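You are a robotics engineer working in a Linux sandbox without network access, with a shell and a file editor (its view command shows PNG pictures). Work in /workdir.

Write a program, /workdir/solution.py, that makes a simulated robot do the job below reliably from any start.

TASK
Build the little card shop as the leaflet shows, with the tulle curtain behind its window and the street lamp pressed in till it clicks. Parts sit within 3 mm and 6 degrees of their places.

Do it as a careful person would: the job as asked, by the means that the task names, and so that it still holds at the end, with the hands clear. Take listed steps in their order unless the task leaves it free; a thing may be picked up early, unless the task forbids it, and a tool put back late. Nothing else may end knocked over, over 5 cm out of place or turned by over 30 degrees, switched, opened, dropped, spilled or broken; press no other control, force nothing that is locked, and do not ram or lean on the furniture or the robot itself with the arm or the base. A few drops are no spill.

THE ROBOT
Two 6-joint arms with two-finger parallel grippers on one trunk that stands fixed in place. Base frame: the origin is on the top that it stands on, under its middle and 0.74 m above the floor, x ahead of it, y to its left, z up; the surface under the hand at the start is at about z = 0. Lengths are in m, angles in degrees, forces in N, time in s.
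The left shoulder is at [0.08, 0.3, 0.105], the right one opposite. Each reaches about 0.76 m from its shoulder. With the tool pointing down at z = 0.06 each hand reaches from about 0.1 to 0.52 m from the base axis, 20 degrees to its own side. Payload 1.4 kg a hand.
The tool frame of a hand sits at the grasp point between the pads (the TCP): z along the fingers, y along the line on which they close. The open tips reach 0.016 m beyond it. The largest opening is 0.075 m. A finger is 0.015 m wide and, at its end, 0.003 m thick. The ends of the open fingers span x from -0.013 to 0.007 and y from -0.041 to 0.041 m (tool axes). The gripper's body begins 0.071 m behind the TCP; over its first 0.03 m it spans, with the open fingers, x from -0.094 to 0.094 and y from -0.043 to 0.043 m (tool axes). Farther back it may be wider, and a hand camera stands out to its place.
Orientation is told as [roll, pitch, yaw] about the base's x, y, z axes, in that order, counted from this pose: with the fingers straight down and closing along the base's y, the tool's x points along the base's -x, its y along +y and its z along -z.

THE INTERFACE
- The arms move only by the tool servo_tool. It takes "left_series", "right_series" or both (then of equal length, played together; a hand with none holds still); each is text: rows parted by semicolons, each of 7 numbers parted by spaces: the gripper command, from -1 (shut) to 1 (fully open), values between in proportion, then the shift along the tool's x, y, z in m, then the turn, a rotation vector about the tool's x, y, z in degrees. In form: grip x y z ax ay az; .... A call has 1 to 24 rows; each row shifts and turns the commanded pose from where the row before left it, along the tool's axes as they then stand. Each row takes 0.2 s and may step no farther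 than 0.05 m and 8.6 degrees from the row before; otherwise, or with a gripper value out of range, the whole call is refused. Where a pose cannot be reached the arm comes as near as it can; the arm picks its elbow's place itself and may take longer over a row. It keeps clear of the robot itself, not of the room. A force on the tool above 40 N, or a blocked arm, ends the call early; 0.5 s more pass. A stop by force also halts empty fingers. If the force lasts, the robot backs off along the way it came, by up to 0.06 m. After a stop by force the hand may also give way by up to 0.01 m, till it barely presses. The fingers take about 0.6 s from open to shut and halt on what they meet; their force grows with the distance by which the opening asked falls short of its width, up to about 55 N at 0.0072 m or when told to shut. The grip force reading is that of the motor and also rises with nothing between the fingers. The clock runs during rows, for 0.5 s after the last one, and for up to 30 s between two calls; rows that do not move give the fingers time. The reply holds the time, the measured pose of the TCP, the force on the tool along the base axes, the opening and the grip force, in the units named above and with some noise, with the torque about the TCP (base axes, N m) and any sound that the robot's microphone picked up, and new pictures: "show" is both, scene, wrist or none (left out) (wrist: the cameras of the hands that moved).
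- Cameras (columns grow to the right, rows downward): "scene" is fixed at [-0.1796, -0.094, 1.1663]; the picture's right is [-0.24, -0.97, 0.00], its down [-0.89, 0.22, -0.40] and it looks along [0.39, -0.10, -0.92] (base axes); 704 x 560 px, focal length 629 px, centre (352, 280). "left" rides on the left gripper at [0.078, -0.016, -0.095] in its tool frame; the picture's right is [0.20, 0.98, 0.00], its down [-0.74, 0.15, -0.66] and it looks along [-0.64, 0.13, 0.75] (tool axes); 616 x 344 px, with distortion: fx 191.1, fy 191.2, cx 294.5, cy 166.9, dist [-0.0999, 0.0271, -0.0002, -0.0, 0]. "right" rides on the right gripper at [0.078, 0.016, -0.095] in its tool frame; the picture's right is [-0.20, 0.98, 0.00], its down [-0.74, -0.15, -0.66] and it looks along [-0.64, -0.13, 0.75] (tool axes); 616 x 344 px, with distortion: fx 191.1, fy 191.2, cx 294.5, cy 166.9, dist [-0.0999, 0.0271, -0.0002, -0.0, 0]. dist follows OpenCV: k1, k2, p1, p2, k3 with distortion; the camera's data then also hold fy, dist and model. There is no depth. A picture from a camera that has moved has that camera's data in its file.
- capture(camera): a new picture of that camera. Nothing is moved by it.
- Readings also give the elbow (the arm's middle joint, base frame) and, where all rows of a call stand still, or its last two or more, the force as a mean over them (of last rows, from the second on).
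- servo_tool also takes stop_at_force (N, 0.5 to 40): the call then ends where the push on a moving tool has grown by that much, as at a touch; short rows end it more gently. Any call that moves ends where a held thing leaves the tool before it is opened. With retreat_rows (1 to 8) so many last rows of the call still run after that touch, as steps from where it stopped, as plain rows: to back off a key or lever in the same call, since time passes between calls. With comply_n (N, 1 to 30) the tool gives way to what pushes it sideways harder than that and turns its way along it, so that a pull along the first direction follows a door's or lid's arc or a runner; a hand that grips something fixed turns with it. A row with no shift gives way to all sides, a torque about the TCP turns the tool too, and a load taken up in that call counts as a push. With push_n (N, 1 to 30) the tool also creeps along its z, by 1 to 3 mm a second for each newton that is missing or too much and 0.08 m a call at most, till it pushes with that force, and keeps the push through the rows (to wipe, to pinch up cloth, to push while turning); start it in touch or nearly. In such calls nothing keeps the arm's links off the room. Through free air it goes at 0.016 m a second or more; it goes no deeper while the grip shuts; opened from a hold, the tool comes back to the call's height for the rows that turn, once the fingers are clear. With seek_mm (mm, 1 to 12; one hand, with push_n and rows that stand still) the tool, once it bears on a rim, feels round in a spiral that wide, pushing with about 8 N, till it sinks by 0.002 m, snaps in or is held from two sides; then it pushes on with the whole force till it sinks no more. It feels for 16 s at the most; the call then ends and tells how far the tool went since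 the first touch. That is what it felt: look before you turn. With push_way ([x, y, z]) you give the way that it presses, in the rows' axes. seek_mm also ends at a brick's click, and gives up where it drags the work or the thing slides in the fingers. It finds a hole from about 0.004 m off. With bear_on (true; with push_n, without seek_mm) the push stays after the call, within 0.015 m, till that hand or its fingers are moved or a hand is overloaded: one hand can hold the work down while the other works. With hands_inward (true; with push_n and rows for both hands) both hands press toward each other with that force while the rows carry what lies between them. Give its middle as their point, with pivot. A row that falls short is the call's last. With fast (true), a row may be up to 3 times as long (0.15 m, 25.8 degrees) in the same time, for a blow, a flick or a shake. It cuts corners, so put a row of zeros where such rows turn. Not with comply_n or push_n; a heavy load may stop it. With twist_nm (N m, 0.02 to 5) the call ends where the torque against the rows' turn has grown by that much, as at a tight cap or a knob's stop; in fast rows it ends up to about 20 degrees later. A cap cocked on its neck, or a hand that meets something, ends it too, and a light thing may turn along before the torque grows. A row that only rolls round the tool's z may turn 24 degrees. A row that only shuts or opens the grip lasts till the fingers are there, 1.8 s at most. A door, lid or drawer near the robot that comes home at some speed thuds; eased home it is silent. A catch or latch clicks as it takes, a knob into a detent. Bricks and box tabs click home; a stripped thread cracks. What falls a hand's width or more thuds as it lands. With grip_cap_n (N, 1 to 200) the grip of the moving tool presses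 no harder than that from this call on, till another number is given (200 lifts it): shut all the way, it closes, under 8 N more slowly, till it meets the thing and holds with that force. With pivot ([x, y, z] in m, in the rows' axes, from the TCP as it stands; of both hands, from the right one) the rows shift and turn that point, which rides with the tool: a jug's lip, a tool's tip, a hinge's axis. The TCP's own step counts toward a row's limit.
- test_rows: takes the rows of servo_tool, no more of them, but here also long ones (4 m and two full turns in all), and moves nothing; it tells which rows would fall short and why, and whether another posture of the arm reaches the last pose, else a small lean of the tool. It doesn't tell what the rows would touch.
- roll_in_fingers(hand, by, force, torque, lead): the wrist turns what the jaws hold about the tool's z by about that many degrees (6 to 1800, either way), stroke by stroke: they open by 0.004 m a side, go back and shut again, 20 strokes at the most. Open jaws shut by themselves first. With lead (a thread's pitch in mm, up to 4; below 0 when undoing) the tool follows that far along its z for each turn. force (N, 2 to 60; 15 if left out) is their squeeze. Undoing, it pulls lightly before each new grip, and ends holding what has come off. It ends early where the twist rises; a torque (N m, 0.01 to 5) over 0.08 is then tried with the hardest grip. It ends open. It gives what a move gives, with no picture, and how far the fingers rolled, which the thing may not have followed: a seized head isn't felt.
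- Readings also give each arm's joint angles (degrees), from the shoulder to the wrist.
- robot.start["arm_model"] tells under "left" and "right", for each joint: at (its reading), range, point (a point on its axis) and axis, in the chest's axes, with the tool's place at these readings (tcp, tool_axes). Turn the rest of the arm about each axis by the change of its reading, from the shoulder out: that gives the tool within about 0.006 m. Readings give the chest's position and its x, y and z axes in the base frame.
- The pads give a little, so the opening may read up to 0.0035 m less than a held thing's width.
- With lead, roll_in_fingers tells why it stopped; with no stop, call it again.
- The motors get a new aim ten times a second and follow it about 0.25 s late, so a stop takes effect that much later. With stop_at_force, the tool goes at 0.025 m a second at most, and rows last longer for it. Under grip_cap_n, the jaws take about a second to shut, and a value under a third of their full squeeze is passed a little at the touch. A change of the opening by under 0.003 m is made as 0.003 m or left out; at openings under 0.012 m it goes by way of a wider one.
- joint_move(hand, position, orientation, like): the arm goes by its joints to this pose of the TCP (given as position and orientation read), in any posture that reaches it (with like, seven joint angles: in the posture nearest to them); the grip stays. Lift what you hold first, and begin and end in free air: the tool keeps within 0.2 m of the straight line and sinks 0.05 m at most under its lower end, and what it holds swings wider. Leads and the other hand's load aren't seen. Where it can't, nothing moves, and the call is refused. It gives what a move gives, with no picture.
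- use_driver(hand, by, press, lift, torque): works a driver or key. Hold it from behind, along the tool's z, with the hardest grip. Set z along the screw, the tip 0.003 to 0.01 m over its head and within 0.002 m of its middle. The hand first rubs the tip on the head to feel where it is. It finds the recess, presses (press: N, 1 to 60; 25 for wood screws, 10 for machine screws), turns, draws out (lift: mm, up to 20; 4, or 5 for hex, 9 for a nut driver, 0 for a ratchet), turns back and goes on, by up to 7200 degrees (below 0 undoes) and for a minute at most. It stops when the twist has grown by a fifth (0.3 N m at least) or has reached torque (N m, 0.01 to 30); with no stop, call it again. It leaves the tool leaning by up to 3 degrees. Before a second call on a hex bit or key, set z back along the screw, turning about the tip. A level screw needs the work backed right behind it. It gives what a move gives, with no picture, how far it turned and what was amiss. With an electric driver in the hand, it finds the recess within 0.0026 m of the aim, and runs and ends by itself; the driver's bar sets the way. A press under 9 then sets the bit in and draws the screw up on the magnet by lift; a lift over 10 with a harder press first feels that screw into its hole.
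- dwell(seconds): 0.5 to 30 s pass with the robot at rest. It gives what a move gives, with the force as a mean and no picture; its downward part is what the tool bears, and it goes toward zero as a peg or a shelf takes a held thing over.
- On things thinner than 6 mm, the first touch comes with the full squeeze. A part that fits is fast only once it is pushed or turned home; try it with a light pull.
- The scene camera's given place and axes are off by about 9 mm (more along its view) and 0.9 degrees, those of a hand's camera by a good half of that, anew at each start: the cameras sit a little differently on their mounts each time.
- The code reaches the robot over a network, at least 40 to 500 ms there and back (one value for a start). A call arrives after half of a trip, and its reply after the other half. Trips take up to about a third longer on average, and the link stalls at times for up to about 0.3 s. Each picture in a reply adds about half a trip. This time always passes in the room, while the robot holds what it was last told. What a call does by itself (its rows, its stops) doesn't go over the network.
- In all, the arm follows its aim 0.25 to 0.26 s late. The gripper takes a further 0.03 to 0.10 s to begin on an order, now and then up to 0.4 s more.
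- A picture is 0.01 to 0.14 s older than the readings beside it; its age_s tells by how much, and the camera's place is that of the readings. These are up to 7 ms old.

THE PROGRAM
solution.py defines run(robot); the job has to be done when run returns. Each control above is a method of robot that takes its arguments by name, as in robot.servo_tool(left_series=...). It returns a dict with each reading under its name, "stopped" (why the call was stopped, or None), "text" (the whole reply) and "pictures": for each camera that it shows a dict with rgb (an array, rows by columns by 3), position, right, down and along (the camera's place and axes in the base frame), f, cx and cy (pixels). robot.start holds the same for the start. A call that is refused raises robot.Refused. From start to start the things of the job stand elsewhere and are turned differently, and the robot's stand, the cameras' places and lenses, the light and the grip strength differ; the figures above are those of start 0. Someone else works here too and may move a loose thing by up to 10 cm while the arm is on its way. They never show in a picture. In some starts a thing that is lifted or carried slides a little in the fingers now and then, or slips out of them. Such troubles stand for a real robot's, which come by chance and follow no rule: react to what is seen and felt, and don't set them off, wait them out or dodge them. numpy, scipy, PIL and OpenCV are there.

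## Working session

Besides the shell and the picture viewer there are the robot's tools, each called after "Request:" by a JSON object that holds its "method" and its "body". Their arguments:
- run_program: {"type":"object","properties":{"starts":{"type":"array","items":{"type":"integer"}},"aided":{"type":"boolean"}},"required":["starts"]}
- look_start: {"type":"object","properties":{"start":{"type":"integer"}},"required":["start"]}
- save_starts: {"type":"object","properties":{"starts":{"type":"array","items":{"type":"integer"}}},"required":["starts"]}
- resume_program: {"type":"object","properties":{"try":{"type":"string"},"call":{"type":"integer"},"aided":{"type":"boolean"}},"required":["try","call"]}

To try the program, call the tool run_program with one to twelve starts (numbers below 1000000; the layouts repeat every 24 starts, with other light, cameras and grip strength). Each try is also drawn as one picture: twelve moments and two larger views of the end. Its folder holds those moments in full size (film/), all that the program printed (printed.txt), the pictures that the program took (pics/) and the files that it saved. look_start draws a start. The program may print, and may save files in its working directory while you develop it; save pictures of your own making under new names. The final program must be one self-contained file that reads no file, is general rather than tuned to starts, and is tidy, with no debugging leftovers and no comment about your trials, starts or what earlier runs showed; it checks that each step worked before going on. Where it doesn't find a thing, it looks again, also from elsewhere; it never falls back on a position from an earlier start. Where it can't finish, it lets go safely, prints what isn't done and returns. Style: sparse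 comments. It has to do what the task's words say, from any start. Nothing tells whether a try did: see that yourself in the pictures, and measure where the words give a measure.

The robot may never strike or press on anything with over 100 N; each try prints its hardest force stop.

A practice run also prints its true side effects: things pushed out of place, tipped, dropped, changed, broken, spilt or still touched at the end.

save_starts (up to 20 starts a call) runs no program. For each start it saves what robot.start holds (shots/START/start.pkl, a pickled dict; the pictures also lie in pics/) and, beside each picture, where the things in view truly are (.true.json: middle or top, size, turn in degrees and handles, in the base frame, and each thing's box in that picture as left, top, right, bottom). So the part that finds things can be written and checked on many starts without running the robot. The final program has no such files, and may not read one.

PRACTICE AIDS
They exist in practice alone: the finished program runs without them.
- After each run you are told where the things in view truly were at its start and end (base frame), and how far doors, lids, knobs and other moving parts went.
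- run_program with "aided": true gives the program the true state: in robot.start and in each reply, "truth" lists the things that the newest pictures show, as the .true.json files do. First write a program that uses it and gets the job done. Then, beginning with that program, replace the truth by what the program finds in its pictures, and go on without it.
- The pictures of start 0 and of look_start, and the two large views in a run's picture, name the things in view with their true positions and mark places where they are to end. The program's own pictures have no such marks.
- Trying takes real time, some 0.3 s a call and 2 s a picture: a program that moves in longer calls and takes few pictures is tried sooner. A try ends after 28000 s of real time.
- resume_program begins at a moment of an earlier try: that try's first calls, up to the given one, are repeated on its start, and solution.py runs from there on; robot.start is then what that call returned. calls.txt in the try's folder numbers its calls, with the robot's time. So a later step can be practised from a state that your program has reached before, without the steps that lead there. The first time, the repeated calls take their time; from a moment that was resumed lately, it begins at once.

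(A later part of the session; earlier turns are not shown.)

Request:
{"method": "run_program", "body": {"starts": [1,2,3,4,9,11,14,16,18,21,22,23], "aided": true}}

```text
start 1: the program ran to its end; ended at 75 s after 41 calls; force stops 0; side effects: none; picture: runs/020_start1/film.png
truly, at the start (base frame, m): shop plinth middle [0.328, -0.378, 0.051], turned -7.0 degrees; striped rear wall middle [0.435, -0.175, 0.048], turned -90.0 degrees; short side wall middle [0.267, -0.215, 0.048], turned -90.0 degrees; short side wall middle [0.323, -0.135, 0.048], turned -90.0 degrees; shop front wall middle [0.379, -0.175, 0.048], turned -90.0 degrees; tulle curtain middle [0.211, -0.215, 0.045], turned -90.0 degrees; arched gate middle [0.21, -0.125, 0.04], turned -90.0 degrees; little dress form middle [0.085, -0.629, 0.035], turned -158.0 degrees; little shop counter middle [0.104, -0.511, 0.017], turned 31.0 degrees; little rose pot middle [0.164, -0.466, 0.016], turned -161.0 degrees; little rose pot middle [0.152, -0.688, 0.016], turned 151.0 degrees; lattice roof middle [0.307, -0.584, 0.023], turned -94.0 degrees; roof sign middle [0.266, -0.13, 0.024], turned -90.0 degrees; brick chimney middle [0.372, -0.759, 0.017], turned -132.0 degrees; little street lamp middle [0.235, -0.758, 0.038], turned 58.0 degrees; blue house page middle [0.37, 0.245, 0.005], turned -92.0 degrees
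truly, at the end (base frame, m): shop plinth middle [0.328, -0.378, 0.051], turned -7.0 degrees; striped rear wall middle [0.435, -0.175, 0.048], turned -90.0 degrees; short side wall middle [0.267, -0.215, 0.048], turned -90.0 degrees; short side wall middle [0.323, -0.135, 0.048], turned -90.0 degrees; shop front wall middle [0.379, -0.175, 0.048], turned -90.0 degrees; tulle curtain middle [0.211, -0.215, 0.045], turned -90.0 degrees; arched gate middle [0.21, -0.125, 0.04], turned -90.0 degrees; little dress form middle [0.085, -0.629, 0.035], turned -158.0 degrees; little shop counter middle [0.104, -0.511, 0.017], turned 31.0 degrees; little rose pot middle [0.164, -0.466, 0.016], turned -161.0 degrees; little rose pot middle [0.152, -0.688, 0.016], turned 151.0 degrees; lattice roof middle [0.307, -0.584, 0.023], turned -94.0 degrees; roof sign middle [0.266, -0.13, 0.024], turned -90.0 degrees; brick chimney middle [0.372, -0.759, 0.017], turned -132.0 degrees; little street lamp middle [0.235, -0.758, 0.038], turned 58.0 degrees; blue house page middle [0.37, 0.245, 0.005], turned -92.0 degrees
floors 5
[0.87 0.92 1.07 0.39 0.56 0.62 1.11 0.64 0.29 0.72 0.97 1.19 0.59 0.77] [ 0.    0.41  0.36  1.36 -1.67 -3.26 -4.57  0.15 -7.81 -0.52 -0.05  0.1   1.12 -0.   -1.01]

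start 2: the program ran to its end; ended at 78 s after 42 calls; force stops 0; side effects: none; picture: runs/020_start2/film.png
truly, at the start (base frame, m): shop plinth middle [0.256, -0.348, 0.051], turned -97.0 degrees; striped rear wall middle [0.438, -0.128, 0.048], turned -90.0 degrees; short side wall middle [0.27, -0.168, 0.048], turned -90.0 degrees; short side wall middle [0.326, -0.088, 0.048], turned -90.0 degrees; shop front wall middle [0.382, -0.128, 0.048], turned -90.0 degrees; tulle curtain middle [0.214, -0.168, 0.045], turned -90.0 degrees; arched gate middle [0.212, -0.078, 0.04], turned -90.0 degrees; little shop counter middle [0.402, -0.458, 0.017], turned 118.0 degrees; little rose pot middle [0.44, -0.37, 0.016], turned 174.0 degrees; little rose pot middle [0.073, -0.577, 0.016], turned 152.0 degrees; lattice roof middle [0.381, -0.652, 0.023], turned -106.0 degrees; roof sign middle [0.268, -0.083, 0.024], turned -90.0 degrees; brick chimney middle [0.233, -0.552, 0.017], turned 106.0 degrees; little street lamp middle [0.277, -0.646, 0.038], turned 87.0 degrees; blue house page middle [0.37, 0.295, 0.005], turned -92.0 degrees; card shop leaflet middle [0.581, -0.356, 0.133], turned -87.0 degrees
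truly, at the end (base frame, m): shop plinth middle [0.256, -0.348, 0.051], turned -97.0 degrees; striped rear wall middle [0.438, -0.128, 0.048], turned -90.0 degrees; short side wall middle [0.27, -0.168, 0.048], turned -90.0 degrees; short side wall middle [0.326, -0.088, 0.048], turned -90.0 degrees; shop front wall middle [0.382, -0.128, 0.048], turned -90.0 degrees; arched gate middle [0.212, -0.078, 0.04], turned -90.0 degrees; little dress form middle [0.13, -0.27, 0.035], turned 1.0 degrees; little shop counter middle [0.402, -0.458, 0.017], turned 118.0 degrees; little rose pot middle [0.44, -0.37, 0.016], turned 174.0 degrees; little rose pot middle [0.073, -0.577, 0.016], turned 152.0 degrees; lattice roof middle [0.381, -0.652, 0.023], turned -106.0 degrees; roof sign middle [0.268, -0.083, 0.024], turned -90.0 degrees; brick chimney middle [0.233, -0.552, 0.017], turned 106.0 degrees; little street lamp middle [0.277, -0.646, 0.038], turned 87.0 degrees; blue house page middle [0.37, 0.295, 0.005], turned -92.0 degrees; shop-front cover middle [0.218, 0.25, 0.006], turned -88.0 degrees
floors 3
[0.95 0.73 0.75 0.78 0.55 0.86 0.69 0.62 0.71 0.69 0.65 0.73] [-0.    0.61  0.08  2.34  1.74 -0.32  1.36  5.23 -5.96 -0.63 -0.04 -0.14 -0.12  0.24 -1.12]

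start 3: the program ran to its end; ended at 59 s after 41 calls; force stops 0; side effects: none; picture: runs/020_start3/film.png
truly, at the start (base frame, m): shop plinth middle [0.2, -0.493, 0.051], turned 176.0 degrees; striped rear wall middle [0.435, -0.275, 0.048], turned -90.0 degrees; short side wall middle [0.323, -0.235, 0.048], turned -90.0 degrees; shop front wall middle [0.379, -0.275, 0.048], turned -90.0 degrees; tulle curtain middle [0.211, -0.315, 0.045], turned -90.0 degrees; arched gate middle [0.21, -0.225, 0.04], turned -90.0 degrees; little dress form middle [0.224, -0.716, 0.035], turned 14.0 degrees; little shop counter middle [0.321, -0.671, 0.017], turned -24.0 degrees; little rose pot middle [0.424, -0.438, 0.016], turned -68.0 degrees; little rose pot middle [0.432, -0.492, 0.016], turned -14.0 degrees; lattice roof middle [0.401, -0.835, 0.023], turned 90.0 degrees; roof sign middle [0.266, -0.23, 0.024], turned -90.0 degrees; brick chimney middle [0.096, -0.761, 0.017], turned 21.0 degrees; little street lamp middle [0.302, -0.727, 0.038], turned 119.0 degrees; slotted panel stand middle [0.322, -0.275, 0.009], turned -90.0 degrees; pink house page middle [0.37, 0.415, 0.005], turned -88.0 degrees
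truly, at the end (base frame, m): shop plinth middle [0.2, -0.493, 0.051], turned 176.0 degrees; striped rear wall middle [0.435, -0.275, 0.048], turned -90.0 degrees; short side wall middle [0.267, -0.315, 0.048], turned -90.0 degrees; short side wall middle [0.323, -0.235, 0.048], turned -90.0 degrees; shop front wall middle [0.379, -0.275, 0.048], turned -90.0 degrees; tulle curtain middle [0.211, -0.315, 0.045], turned -90.0 degrees; arched gate middle [0.21, -0.225, 0.04], turned -90.0 degrees; little dress form middle [0.224, -0.716, 0.035], turned 14.0 degrees; little shop counter middle [0.321, -0.671, 0.017], turned -24.0 degrees; little rose pot middle [0.424, -0.438, 0.016], turned -68.0 degrees; little rose pot middle [0.432, -0.492, 0.016], turned -14.0 degrees; lattice roof middle [0.401, -0.835, 0.023], turned 90.0 degrees; roof sign middle [0.266, -0.23, 0.024], turned -90.0 degrees; brick chimney middle [0.096, -0.761, 0.017], turned 21.0 degrees; little street lamp middle [0.302, -0.727, 0.038], turned 119.0 degrees; pink house page middle [0.37, 0.415, 0.005], turned -88.0 degrees
floors 7
[0.83 0.59 0.76 0.6  0.72 0.82 0.51 0.89 0.85 0.68 0.81 0.76 1.2  0.66 1.1  1.22] [-0.    0.01  0.54  1.52 -0.52 -0.72 -3.16  0.59 -7.53 -0.42  0.02  0.21 -0.38  0.1  -0.68]

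start 4: the program ran to its end; ended at 63 s after 42 calls; force stops 0; side effects: none; picture: runs/020_start4/film.png
truly, at the start (base frame, m): shop plinth middle [0.337, -0.335, 0.051], turned 175.0 degrees; striped rear wall middle [0.41, -0.138, 0.048], turned -95.0 degrees; short side wall middle [0.239, -0.164, 0.048], turned -95.0 degrees; short side wall middle [0.301, -0.089, 0.048], turned -95.0 degrees; shop front wall middle [0.354, -0.133, 0.048], turned -95.0 degrees; tulle curtain middle [0.183, -0.159, 0.045], turned -95.0 degrees; arched gate middle [0.189, -0.069, 0.04], turned -95.0 degrees; little dress form middle [0.095, -0.414, 0.035], turned 62.0 degrees; little shop counter middle [0.26, -0.564, 0.017], turned -137.0 degrees; little rose pot middle [0.145, -0.435, 0.016], turned -12.0 degrees; little rose pot middle [0.057, -0.574, 0.016], turned -46.0 degrees; lattice roof middle [0.374, -0.565, 0.023], turned 82.0 degrees; roof sign middle [0.245, -0.079, 0.024], turned -95.0 degrees; brick chimney middle [0.195, -0.534, 0.017], turned 122.0 degrees; little street lamp middle [0.194, -0.576, 0.038], turned 107.0 degrees; blue house page middle [0.37, 0.295, 0.005], turned -92.0 degrees
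truly, at the end (base frame, m): shop plinth middle [0.337, -0.335, 0.051], turned 175.0 degrees; striped rear wall middle [0.41, -0.138, 0.048], turned -95.0 degrees; short side wall middle [0.239, -0.164, 0.048], turned -95.0 degrees; short side wall middle [0.301, -0.089, 0.048], turned -95.0 degrees; shop front wall middle [0.354, -0.133, 0.048], turned -95.0 degrees; tulle curtain middle [0.183, -0.159, 0.045], turned -95.0 degrees; arched gate middle [0.189, -0.069, 0.04], turned -95.0 degrees; little dress form middle [0.095, -0.414, 0.035], turned 62.0 degrees; little shop counter middle [0.26, -0.564, 0.017], turned -137.0 degrees; little rose pot middle [0.145, -0.435, 0.016], turned -12.0 degrees; little rose pot middle [0.057, -0.574, 0.016], turned -46.0 degrees; lattice roof middle [0.374, -0.565, 0.023], turned 82.0 degrees; roof sign middle [0.245, -0.079, 0.024], turned -95.0 degrees; little street lamp middle [0.194, -0.576, 0.038], turned 107.0 degrees; blue house page middle [0.37, 0.295, 0.005], turned -92.0 degrees; shop-front cover middle [0.218, 0.25, 0.006], turned -88.0 degrees
floors 5
[0.58 1.29 0.57 0.73 0.92 0.49 0.92 1.71 0.81 1.06 0.6  0.6  0.78 0.65] [-0.    0.13  0.23  1.17 -0.92 -3.64  0.08  0.41  2.94 -0.15 -0.28 -0.43 -0.35  0.05 -0.6 ]

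start 9: the program ran to its end; ended at 68 s after 42 calls; force stops 0; side effects: none; picture: runs/020_start9/film.png
truly, at the start (base frame, m): shop plinth middle [0.214, -0.43, 0.051], turned 85.0 degrees; striped rear wall middle [0.422, -0.192, 0.048], turned -83.0 degrees; short side wall middle [0.26, -0.251, 0.048], turned -83.0 degrees; short side wall middle [0.306, -0.165, 0.048], turned -83.0 degrees; shop front wall middle [0.367, -0.199, 0.048], turned -83.0 degrees; tulle curtain middle [0.204, -0.258, 0.045], turned -83.0 degrees; arched gate middle [0.193, -0.168, 0.04], turned -83.0 degrees; little dress form middle [0.432, -0.353, 0.035], turned 96.0 degrees; little shop counter middle [0.253, -0.611, 0.017], turned 20.0 degrees; little rose pot middle [0.388, -0.504, 0.016], turned 126.0 degrees; little rose pot middle [0.193, -0.672, 0.016], turned -58.0 degrees; lattice roof middle [0.377, -0.656, 0.023], turned 96.0 degrees; roof sign middle [0.249, -0.167, 0.024], turned -83.0 degrees; brick chimney middle [0.106, -0.619, 0.017], turned 105.0 degrees; little street lamp middle [0.237, -0.72, 0.038], turned 117.0 degrees; blue house page middle [0.37, 0.245, 0.005], turned -92.0 degrees
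truly, at the end (base frame, m): shop plinth middle [0.214, -0.43, 0.051], turned 85.0 degrees; striped rear wall middle [0.422, -0.192, 0.048], turned -83.0 degrees; short side wall middle [0.26, -0.251, 0.048], turned -83.0 degrees; short side wall middle [0.306, -0.165, 0.048], turned -83.0 degrees; shop front wall middle [0.367, -0.199, 0.048], turned -83.0 degrees; arched gate middle [0.193, -0.168, 0.04], turned -83.0 degrees; little dress form middle [0.432, -0.353, 0.035], turned 96.0 degrees; little shop counter middle [0.253, -0.611, 0.017], turned 20.0 degrees; little rose pot middle [0.388, -0.504, 0.016], turned 126.0 degrees; little rose pot middle [0.193, -0.672, 0.016], turned -58.0 degrees; lattice roof middle [0.377, -0.656, 0.023], turned 96.0 degrees; roof sign middle [0.249, -0.167, 0.024], turned -83.0 degrees; brick chimney middle [0.106, -0.619, 0.017], turned 105.0 degrees; little street lamp middle [0.237, -0.72, 0.038], turned 117.0 degrees; blue house page middle [0.37, 0.245, 0.005], turned -92.0 degrees; scrapbook leaflet middle [0.579, 0.38, 0.133], turned -90.0 degrees
floors 6
[0.56 0.54 0.75 0.82 0.8  1.32 1.15 0.51 1.01 1.37 0.77 0.7  0.69 0.58 2.02] [-0.    0.93 -0.09  1.29  0.08 -0.52 -0.75  3.47 -4.28  0.11 -0.78 -0.56  2.34  0.06 -1.36]

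start 11: the program ran to its end; ended at 75 s after 42 calls; force stops 0; side effects: none; picture: runs/020_start11/film.png
truly, at the start (base frame, m): shop plinth middle [0.132, -0.477, 0.051], turned -176.0 degrees; striped rear wall middle [0.425, -0.223, 0.048], turned -100.0 degrees; short side wall middle [0.253, -0.233, 0.048], turned -100.0 degrees; short side wall middle [0.322, -0.164, 0.048], turned -100.0 degrees; shop front wall middle [0.37, -0.213, 0.048], turned -100.0 degrees; tulle curtain middle [0.198, -0.223, 0.045], turned -100.0 degrees; arched gate middle [0.212, -0.134, 0.04], turned -100.0 degrees; little dress form middle [0.324, -0.545, 0.035], turned 112.0 degrees; little shop counter middle [0.377, -0.6, 0.017], turned 103.0 degrees; little rose pot middle [0.399, -0.4, 0.016], turned -37.0 degrees; little rose pot middle [0.069, -0.646, 0.016], turned 105.0 degrees; lattice roof middle [0.388, -0.728, 0.023], turned -176.0 degrees; roof sign middle [0.267, -0.149, 0.024], turned -100.0 degrees; brick chimney middle [0.313, -0.429, 0.017], turned -14.0 degrees; little street lamp middle [0.206, -0.692, 0.038], turned 98.0 degrees; blue house page middle [0.37, 0.245, 0.005], turned -92.0 degrees
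truly, at the end (base frame, m): shop plinth middle [0.132, -0.477, 0.051], turned -176.0 degrees; striped rear wall middle [0.425, -0.223, 0.048], turned -100.0 degrees; short side wall middle [0.253, -0.233, 0.048], turned -100.0 degrees; short side wall middle [0.322, -0.164, 0.048], turned -100.0 degrees; shop front wall middle [0.37, -0.213, 0.048], turned -100.0 degrees; tulle curtain middle [0.198, -0.223, 0.045], turned -100.0 degrees; arched gate middle [0.212, -0.134, 0.04], turned -100.0 degrees; little dress form middle [0.324, -0.545, 0.035], turned 112.0 degrees; little shop counter middle [0.377, -0.6, 0.017], turned 103.0 degrees; little rose pot middle [0.399, -0.4, 0.016], turned -37.0 degrees; little rose pot middle [0.069, -0.646, 0.016], turned 105.0 degrees; lattice roof middle [0.388, -0.728, 0.023], turned -176.0 degrees; roof sign middle [0.267, -0.149, 0.024], turned -100.0 degrees; brick chimney middle [0.313, -0.429, 0.017], turned -14.0 degrees; little street lamp middle [0.206, -0.692, 0.038], turned 98.0 degrees; blue house page middle [0.37, 0.245, 0.005], turned -92.0 degrees
floors 5
[0.65 0.46 0.64 0.65 0.82 1.03 0.97 0.7  0.9  0.92 1.44 0.79 0.71 0.98] [-0.   -0.02  0.23  1.35  1.72 -1.53 -6.13  0.8   0.63  0.2   0.07  0.34 -0.3   0.06 -0.62]

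start 14: the program ran to its end; ended at 73 s after 42 calls; force stops 0; side effects: none; picture: runs/020_start14/film.png
truly, at the start (base frame, m): shop plinth middle [0.3, -0.352, 0.051], turned 84.0 degrees; striped rear wall middle [0.428, -0.115, 0.048], turned -101.0 degrees; short side wall middle [0.256, -0.121, 0.048], turned -101.0 degrees; short side wall middle [0.327, -0.054, 0.048], turned -101.0 degrees; shop front wall middle [0.374, -0.104, 0.048], turned -101.0 degrees; tulle curtain middle [0.201, -0.11, 0.045], turned -101.0 degrees; arched gate middle [0.217, -0.021, 0.04], turned -101.0 degrees; little dress form middle [0.457, -0.283, 0.035], turned -130.0 degrees; little shop counter middle [0.149, -0.429, 0.017], turned 40.0 degrees; little rose pot middle [0.446, -0.353, 0.016], turned -65.0 degrees; little rose pot middle [0.22, -0.555, 0.016], turned -166.0 degrees; lattice roof middle [0.401, -0.57, 0.023], turned -101.0 degrees; roof sign middle [0.271, -0.037, 0.024], turned -101.0 degrees; little street lamp middle [0.18, -0.514, 0.038], turned 90.0 degrees; blue house page middle [0.37, 0.345, 0.005], turned -92.0 degrees; card shop leaflet middle [0.601, -0.279, 0.133], turned -89.0 degrees
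truly, at the end (base frame, m): shop plinth middle [0.3, -0.352, 0.051], turned 84.0 degrees; striped rear wall middle [0.428, -0.115, 0.048], turned -101.0 degrees; short side wall middle [0.256, -0.121, 0.048], turned -101.0 degrees; short side wall middle [0.327, -0.054, 0.048], turned -101.0 degrees; shop front wall middle [0.374, -0.104, 0.048], turned -101.0 degrees; tulle curtain middle [0.201, -0.11, 0.045], turned -101.0 degrees; arched gate middle [0.217, -0.021, 0.04], turned -101.0 degrees; little dress form middle [0.457, -0.283, 0.035], turned -130.0 degrees; little shop counter middle [0.149, -0.429, 0.017], turned 40.0 degrees; little rose pot middle [0.446, -0.353, 0.016], turned -65.0 degrees; little rose pot middle [0.22, -0.555, 0.016], turned -166.0 degrees; lattice roof middle [0.401, -0.57, 0.023], turned -101.0 degrees; roof sign middle [0.271, -0.037, 0.024], turned -101.0 degrees; brick chimney middle [0.165, -0.271, 0.017], turned 147.0 degrees; little street lamp middle [0.18, -0.514, 0.038], turned 90.0 degrees; blue house page middle [0.37, 0.345, 0.005], turned -92.0 degrees
floors 6
[0.75 0.73 0.93 1.31 0.53 1.1  0.94 0.64 1.06 0.79 1.12 0.72 1.11 0.77 0.62] [-0.    0.65  0.46  2.14 -0.63 -1.54  2.05  2.08 -6.75 -0.13  0.25 -0.01  0.66  0.2  -1.28]

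start 16: the program ran to its end; ended at 69 s after 42 calls; force stops 0; side effects: none; picture: runs/020_start16/film.png
truly, at the start (base frame, m): shop plinth middle [0.332, -0.299, 0.051], turned -14.0 degrees; striped rear wall middle [0.422, -0.092, 0.048], turned -95.0 degrees; short side wall middle [0.251, -0.117, 0.048], turned -95.0 degrees; short side wall middle [0.314, -0.043, 0.048], turned -95.0 degrees; shop front wall middle [0.366, -0.087, 0.048], turned -95.0 degrees; tulle curtain middle [0.195, -0.113, 0.045], turned -95.0 degrees; arched gate middle [0.202, -0.023, 0.04], turned -95.0 degrees; little dress form middle [0.101, -0.535, 0.035], turned 69.0 degrees; little shop counter middle [0.161, -0.373, 0.017], turned -172.0 degrees; little rose pot middle [0.217, -0.511, 0.016], turned 149.0 degrees; little rose pot middle [0.039, -0.577, 0.016], turned 21.0 degrees; lattice roof middle [0.394, -0.521, 0.023], turned -85.0 degrees; roof sign middle [0.257, -0.033, 0.024], turned -95.0 degrees; brick chimney middle [0.037, -0.47, 0.017], turned 79.0 degrees; little street lamp middle [0.372, -0.637, 0.038], turned 81.0 degrees; blue house page middle [0.37, 0.345, 0.005], turned -92.0 degrees
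truly, at the end (base frame, m): shop plinth middle [0.332, -0.299, 0.051], turned -14.0 degrees; striped rear wall middle [0.422, -0.092, 0.048], turned -95.0 degrees; short side wall middle [0.251, -0.117, 0.048], turned -95.0 degrees; short side wall middle [0.314, -0.043, 0.048], turned -95.0 degrees; shop front wall middle [0.366, -0.087, 0.048], turned -95.0 degrees; tulle curtain middle [0.195, -0.113, 0.045], turned -95.0 degrees; arched gate middle [0.202, -0.023, 0.04], turned -95.0 degrees; little dress form middle [0.101, -0.535, 0.035], turned 69.0 degrees; little rose pot middle [0.217, -0.511, 0.016], turned 149.0 degrees; little rose pot middle [0.039, -0.577, 0.016], turned 21.0 degrees; lattice roof middle [0.394, -0.521, 0.023], turned -85.0 degrees; roof sign middle [0.257, -0.033, 0.024], turned -95.0 degrees; brick chimney middle [0.037, -0.47, 0.017], turned 79.0 degrees; little street lamp middle [0.372, -0.637, 0.038], turned 81.0 degrees; blue house page middle [0.37, 0.345, 0.005], turned -92.0 degrees; card shop leaflet middle [0.586, -0.33, 0.133], turned -93.0 degrees
floors 3
[1.02 1.03 0.43 0.87 0.67 0.44 1.33 2.39 1.3  0.87 0.97 0.85] [ 0.    0.03  0.17 -1.34 -0.15 -0.74 -5.05 -1.39  0.75 -0.31 -0.11  0.16  0.52 -0.07 -0.58]

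start 18: the program ran to its end; ended at 75 s after 42 calls; force stops 0; side effects: none; picture: runs/020_start18/film.png
truly, at the start (base frame, m): shop plinth middle [0.285, -0.32, 0.051], turned -90.0 degrees; striped rear wall middle [0.407, -0.09, 0.048], turned -90.0 degrees; short side wall middle [0.239, -0.129, 0.048], turned -90.0 degrees; short side wall middle [0.296, -0.049, 0.048], turned -90.0 degrees; shop front wall middle [0.351, -0.089, 0.048], turned -90.0 degrees; tulle curtain middle [0.183, -0.129, 0.045], turned -90.0 degrees; arched gate middle [0.182, -0.039, 0.04], turned -90.0 degrees; little dress form middle [0.415, -0.226, 0.035], turned -60.0 degrees; little shop counter middle [0.134, -0.439, 0.017], turned 119.0 degrees; little rose pot middle [0.102, -0.519, 0.016], turned 14.0 degrees; little rose pot middle [0.394, -0.332, 0.016], turned 5.0 degrees; lattice roof middle [0.371, -0.538, 0.023], turned -103.0 degrees; roof sign middle [0.238, -0.044, 0.024], turned -90.0 degrees; brick chimney middle [0.2, -0.638, 0.017], turned -88.0 degrees; little street lamp middle [0.204, -0.559, 0.038], turned 82.0 degrees; blue house page middle [0.37, 0.345, 0.005], turned -92.0 degrees
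truly, at the end (base frame, m): shop plinth middle [0.285, -0.32, 0.051], turned -90.0 degrees; striped rear wall middle [0.407, -0.09, 0.048], turned -90.0 degrees; short side wall middle [0.239, -0.129, 0.048], turned -90.0 degrees; short side wall middle [0.296, -0.049, 0.048], turned -90.0 degrees; shop front wall middle [0.351, -0.089, 0.048], turned -90.0 degrees; tulle curtain middle [0.183, -0.129, 0.045], turned -90.0 degrees; arched gate middle [0.182, -0.039, 0.04], turned -90.0 degrees; little dress form middle [0.415, -0.226, 0.035], turned -60.0 degrees; little shop counter middle [0.134, -0.439, 0.017], turned 119.0 degrees; little rose pot middle [0.102, -0.519, 0.016], turned 14.0 degrees; little rose pot middle [0.394, -0.332, 0.016], turned 5.0 degrees; lattice roof middle [0.371, -0.538, 0.023], turned -103.0 degrees; roof sign middle [0.238, -0.044, 0.024], turned -90.0 degrees; brick chimney middle [0.2, -0.638, 0.017], turned -88.0 degrees; little street lamp middle [0.204, -0.559, 0.038], turned 82.0 degrees; blue house page middle [0.37, 0.345, 0.005], turned -92.0 degrees
floors 5
[0.85 0.58 0.58 1.85 0.48 0.8  0.74 0.5  0.94 0.73 0.81 0.91 1.05 0.39] [-0.    0.64 -0.09  0.65  1.55  2.58 -0.56  0.22 -7.11 -0.28  0.12  0.28  1.48  0.14 -1.13]

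start 21: the program ran to its end; ended at 79 s after 43 calls; force stops 0; side effects: none; picture: runs/020_start21/film.png
truly, at the start (base frame, m): shop plinth middle [0.324, -0.297, 0.051], turned -29.0 degrees; striped rear wall middle [0.435, -0.075, 0.048], turned -90.0 degrees; short side wall middle [0.267, -0.115, 0.048], turned -90.0 degrees; short side wall middle [0.323, -0.035, 0.048], turned -90.0 degrees; shop front wall middle [0.379, -0.075, 0.048], turned -90.0 degrees; tulle curtain middle [0.211, -0.115, 0.045], turned -90.0 degrees; arched gate middle [0.21, -0.025, 0.04], turned -90.0 degrees; little dress form middle [0.13, -0.427, 0.035], turned 17.0 degrees; little shop counter middle [0.19, -0.549, 0.017], turned 100.0 degrees; little rose pot middle [0.138, -0.532, 0.016], turned -159.0 degrees; little rose pot middle [0.188, -0.624, 0.016], turned 58.0 degrees; lattice roof middle [0.391, -0.582, 0.023], turned -106.0 degrees; roof sign middle [0.266, -0.03, 0.024], turned -90.0 degrees; brick chimney middle [0.243, -0.496, 0.017], turned 43.0 degrees; little street lamp middle [0.181, -0.496, 0.038], turned 113.0 degrees; blue house page middle [0.37, 0.345, 0.005], turned -92.0 degrees
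truly, at the end (base frame, m): shop plinth middle [0.324, -0.297, 0.051], turned -29.0 degrees; striped rear wall middle [0.435, -0.075, 0.048], turned -90.0 degrees; short side wall middle [0.267, -0.115, 0.048], turned -90.0 degrees; short side wall middle [0.323, -0.035, 0.048], turned -90.0 degrees; shop front wall middle [0.379, -0.075, 0.048], turned -90.0 degrees; tulle curtain middle [0.211, -0.115, 0.045], turned -90.0 degrees; arched gate middle [0.21, -0.025, 0.04], turned -90.0 degrees; little dress form middle [0.13, -0.427, 0.035], turned 17.0 degrees; little shop counter middle [0.19, -0.549, 0.017], turned 100.0 degrees; little rose pot middle [0.138, -0.532, 0.016], turned -159.0 degrees; little rose pot middle [0.188, -0.624, 0.016], turned 58.0 degrees; lattice roof middle [0.391, -0.582, 0.023], turned -106.0 degrees; roof sign middle [0.266, -0.03, 0.024], turned -90.0 degrees; brick chimney middle [0.243, -0.496, 0.017], turned 43.0 degrees; little street lamp middle [0.181, -0.496, 0.038], turned 113.0 degrees; blue house page middle [0.37, 0.345, 0.005], turned -92.0 degrees
floors 3
[1.59 1.7  0.7  0.79 0.51 1.   1.64 1.28 0.88 1.28 0.33 0.69] [-0.    0.13  0.17 -3.4  -0.03 -0.3   0.54  1.7   5.76  0.17 -0.08 -0.12  4.16 -0.26 -0.51]

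start 22: the program ran to its end; ended at 66 s after 42 calls; force stops 0; side effects: none; picture: runs/020_start22/film.png
truly, at the start (base frame, m): shop plinth middle [0.349, -0.503, 0.051], turned -67.0 degrees; striped rear wall middle [0.443, -0.27, 0.048], turned -91.0 degrees; short side wall middle [0.331, -0.229, 0.048], turned -91.0 degrees; shop front wall middle [0.387, -0.269, 0.048], turned -91.0 degrees; tulle curtain middle [0.218, -0.307, 0.045], turned -91.0 degrees; arched gate middle [0.218, -0.217, 0.04], turned -91.0 degrees; little dress form middle [0.173, -0.736, 0.035], turned 47.0 degrees; little shop counter middle [0.014, -0.796, 0.017], turned 36.0 degrees; little rose pot middle [0.107, -0.539, 0.016], turned 146.0 degrees; little rose pot middle [0.316, -0.863, 0.016], turned -178.0 degrees; lattice roof middle [0.361, -0.741, 0.023], turned -92.0 degrees; roof sign middle [0.274, -0.223, 0.024], turned -91.0 degrees; brick chimney middle [0.244, -0.685, 0.017], turned 101.0 degrees; little street lamp middle [0.146, -0.829, 0.038], turned 77.0 degrees; slotted panel stand middle [0.329, -0.269, 0.009], turned -91.0 degrees; pink house page middle [0.37, 0.415, 0.005], turned -88.0 degrees
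truly, at the end (base frame, m): shop plinth middle [0.349, -0.503, 0.051], turned -67.0 degrees; striped rear wall middle [0.443, -0.27, 0.048], turned -91.0 degrees; short side wall middle [0.274, -0.308, 0.048], turned -91.0 degrees; short side wall middle [0.331, -0.229, 0.048], turned -91.0 degrees; shop front wall middle [0.387, -0.269, 0.048], turned -91.0 degrees; tulle curtain middle [0.218, -0.307, 0.045], turned -91.0 degrees; arched gate middle [0.218, -0.217, 0.04], turned -91.0 degrees; little dress form middle [0.173, -0.736, 0.035], turned 47.0 degrees; little shop counter middle [0.014, -0.796, 0.017], turned 36.0 degrees; little rose pot middle [0.107, -0.539, 0.016], turned 146.0 degrees; little rose pot middle [0.316, -0.863, 0.016], turned -178.0 degrees; lattice roof middle [0.361, -0.741, 0.023], turned -92.0 degrees; roof sign middle [0.274, -0.223, 0.024], turned -91.0 degrees; brick chimney middle [0.244, -0.685, 0.017], turned 101.0 degrees; little street lamp middle [0.146, -0.829, 0.038], turned 77.0 degrees; pink house page middle [0.37, 0.415, 0.005], turned -88.0 degrees
floors 4
[1.02 0.69 0.63 0.71 1.   0.76 0.51 0.73 0.72 0.5  1.11 0.59 0.52] [ 0.    0.57  0.25 -0.23 -2.65  1.66  1.99  2.61 -3.61  0.04  0.03 -0.03  1.86 -0.03 -1.27]

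start 23: the program ran to its end; ended at 81 s after 44 calls; force stops 0; side effects: none; picture: runs/020_start23/film.png
truly, at the start (base frame, m): shop plinth middle [0.155, -0.528, 0.051], turned -172.0 degrees; striped rear wall middle [0.388, -0.267, 0.048], turned -87.0 degrees; short side wall middle [0.222, -0.314, 0.048], turned -87.0 degrees; short side wall middle [0.274, -0.232, 0.048], turned -87.0 degrees; shop front wall middle [0.332, -0.269, 0.048], turned -87.0 degrees; tulle curtain middle [0.166, -0.317, 0.045], turned -87.0 degrees; arched gate middle [0.16, -0.227, 0.04], turned -87.0 degrees; little dress form middle [0.053, -0.827, 0.035], turned 86.0 degrees; little shop counter middle [0.199, -0.827, 0.017], turned 60.0 degrees; little rose pot middle [0.363, -0.438, 0.016], turned 54.0 degrees; little rose pot middle [0.087, -0.754, 0.016], turned -105.0 degrees; lattice roof middle [0.38, -0.658, 0.023], turned -65.0 degrees; roof sign middle [0.216, -0.23, 0.024], turned -87.0 degrees; brick chimney middle [0.213, -0.75, 0.017], turned -115.0 degrees; little street lamp middle [0.26, -0.851, 0.038], turned 119.0 degrees; pink house page middle [0.37, 0.415, 0.005], turned -88.0 degrees
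truly, at the end (base frame, m): shop plinth middle [0.155, -0.528, 0.051], turned -172.0 degrees; striped rear wall middle [0.388, -0.267, 0.048], turned -87.0 degrees; short side wall middle [0.222, -0.314, 0.048], turned -87.0 degrees; short side wall middle [0.274, -0.232, 0.048], turned -87.0 degrees; shop front wall middle [0.332, -0.269, 0.048], turned -87.0 degrees; tulle curtain middle [0.166, -0.317, 0.045], turned -87.0 degrees; arched gate middle [0.16, -0.227, 0.04], turned -87.0 degrees; little dress form middle [0.053, -0.827, 0.035], turned 86.0 degrees; little shop counter middle [0.199, -0.827, 0.017], turned 60.0 degrees; little rose pot middle [0.363, -0.438, 0.016], turned 54.0 degrees; little rose pot middle [0.087, -0.754, 0.016], turned -105.0 degrees; lattice roof middle [0.38, -0.658, 0.023], turned -65.0 degrees; roof sign middle [0.216, -0.23, 0.024], turned -87.0 degrees; brick chimney middle [0.213, -0.75, 0.017], turned -115.0 degrees; little street lamp middle [0.26, -0.851, 0.038], turned 119.0 degrees; pink house page middle [0.37, 0.415, 0.005], turned -88.0 degrees
floors 7
[0.72 0.87 0.64 0.64 0.88 0.86 0.98 0.97 0.5  0.55 0.88 1.65 0.68 0.8  1.05 0.55] [-0.    0.22  0.41  1.52 -1.83 -1.08 -0.62  4.01 -8.25 -0.15 -0.05 -0.04  0.31  0.08 -0.98]
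```

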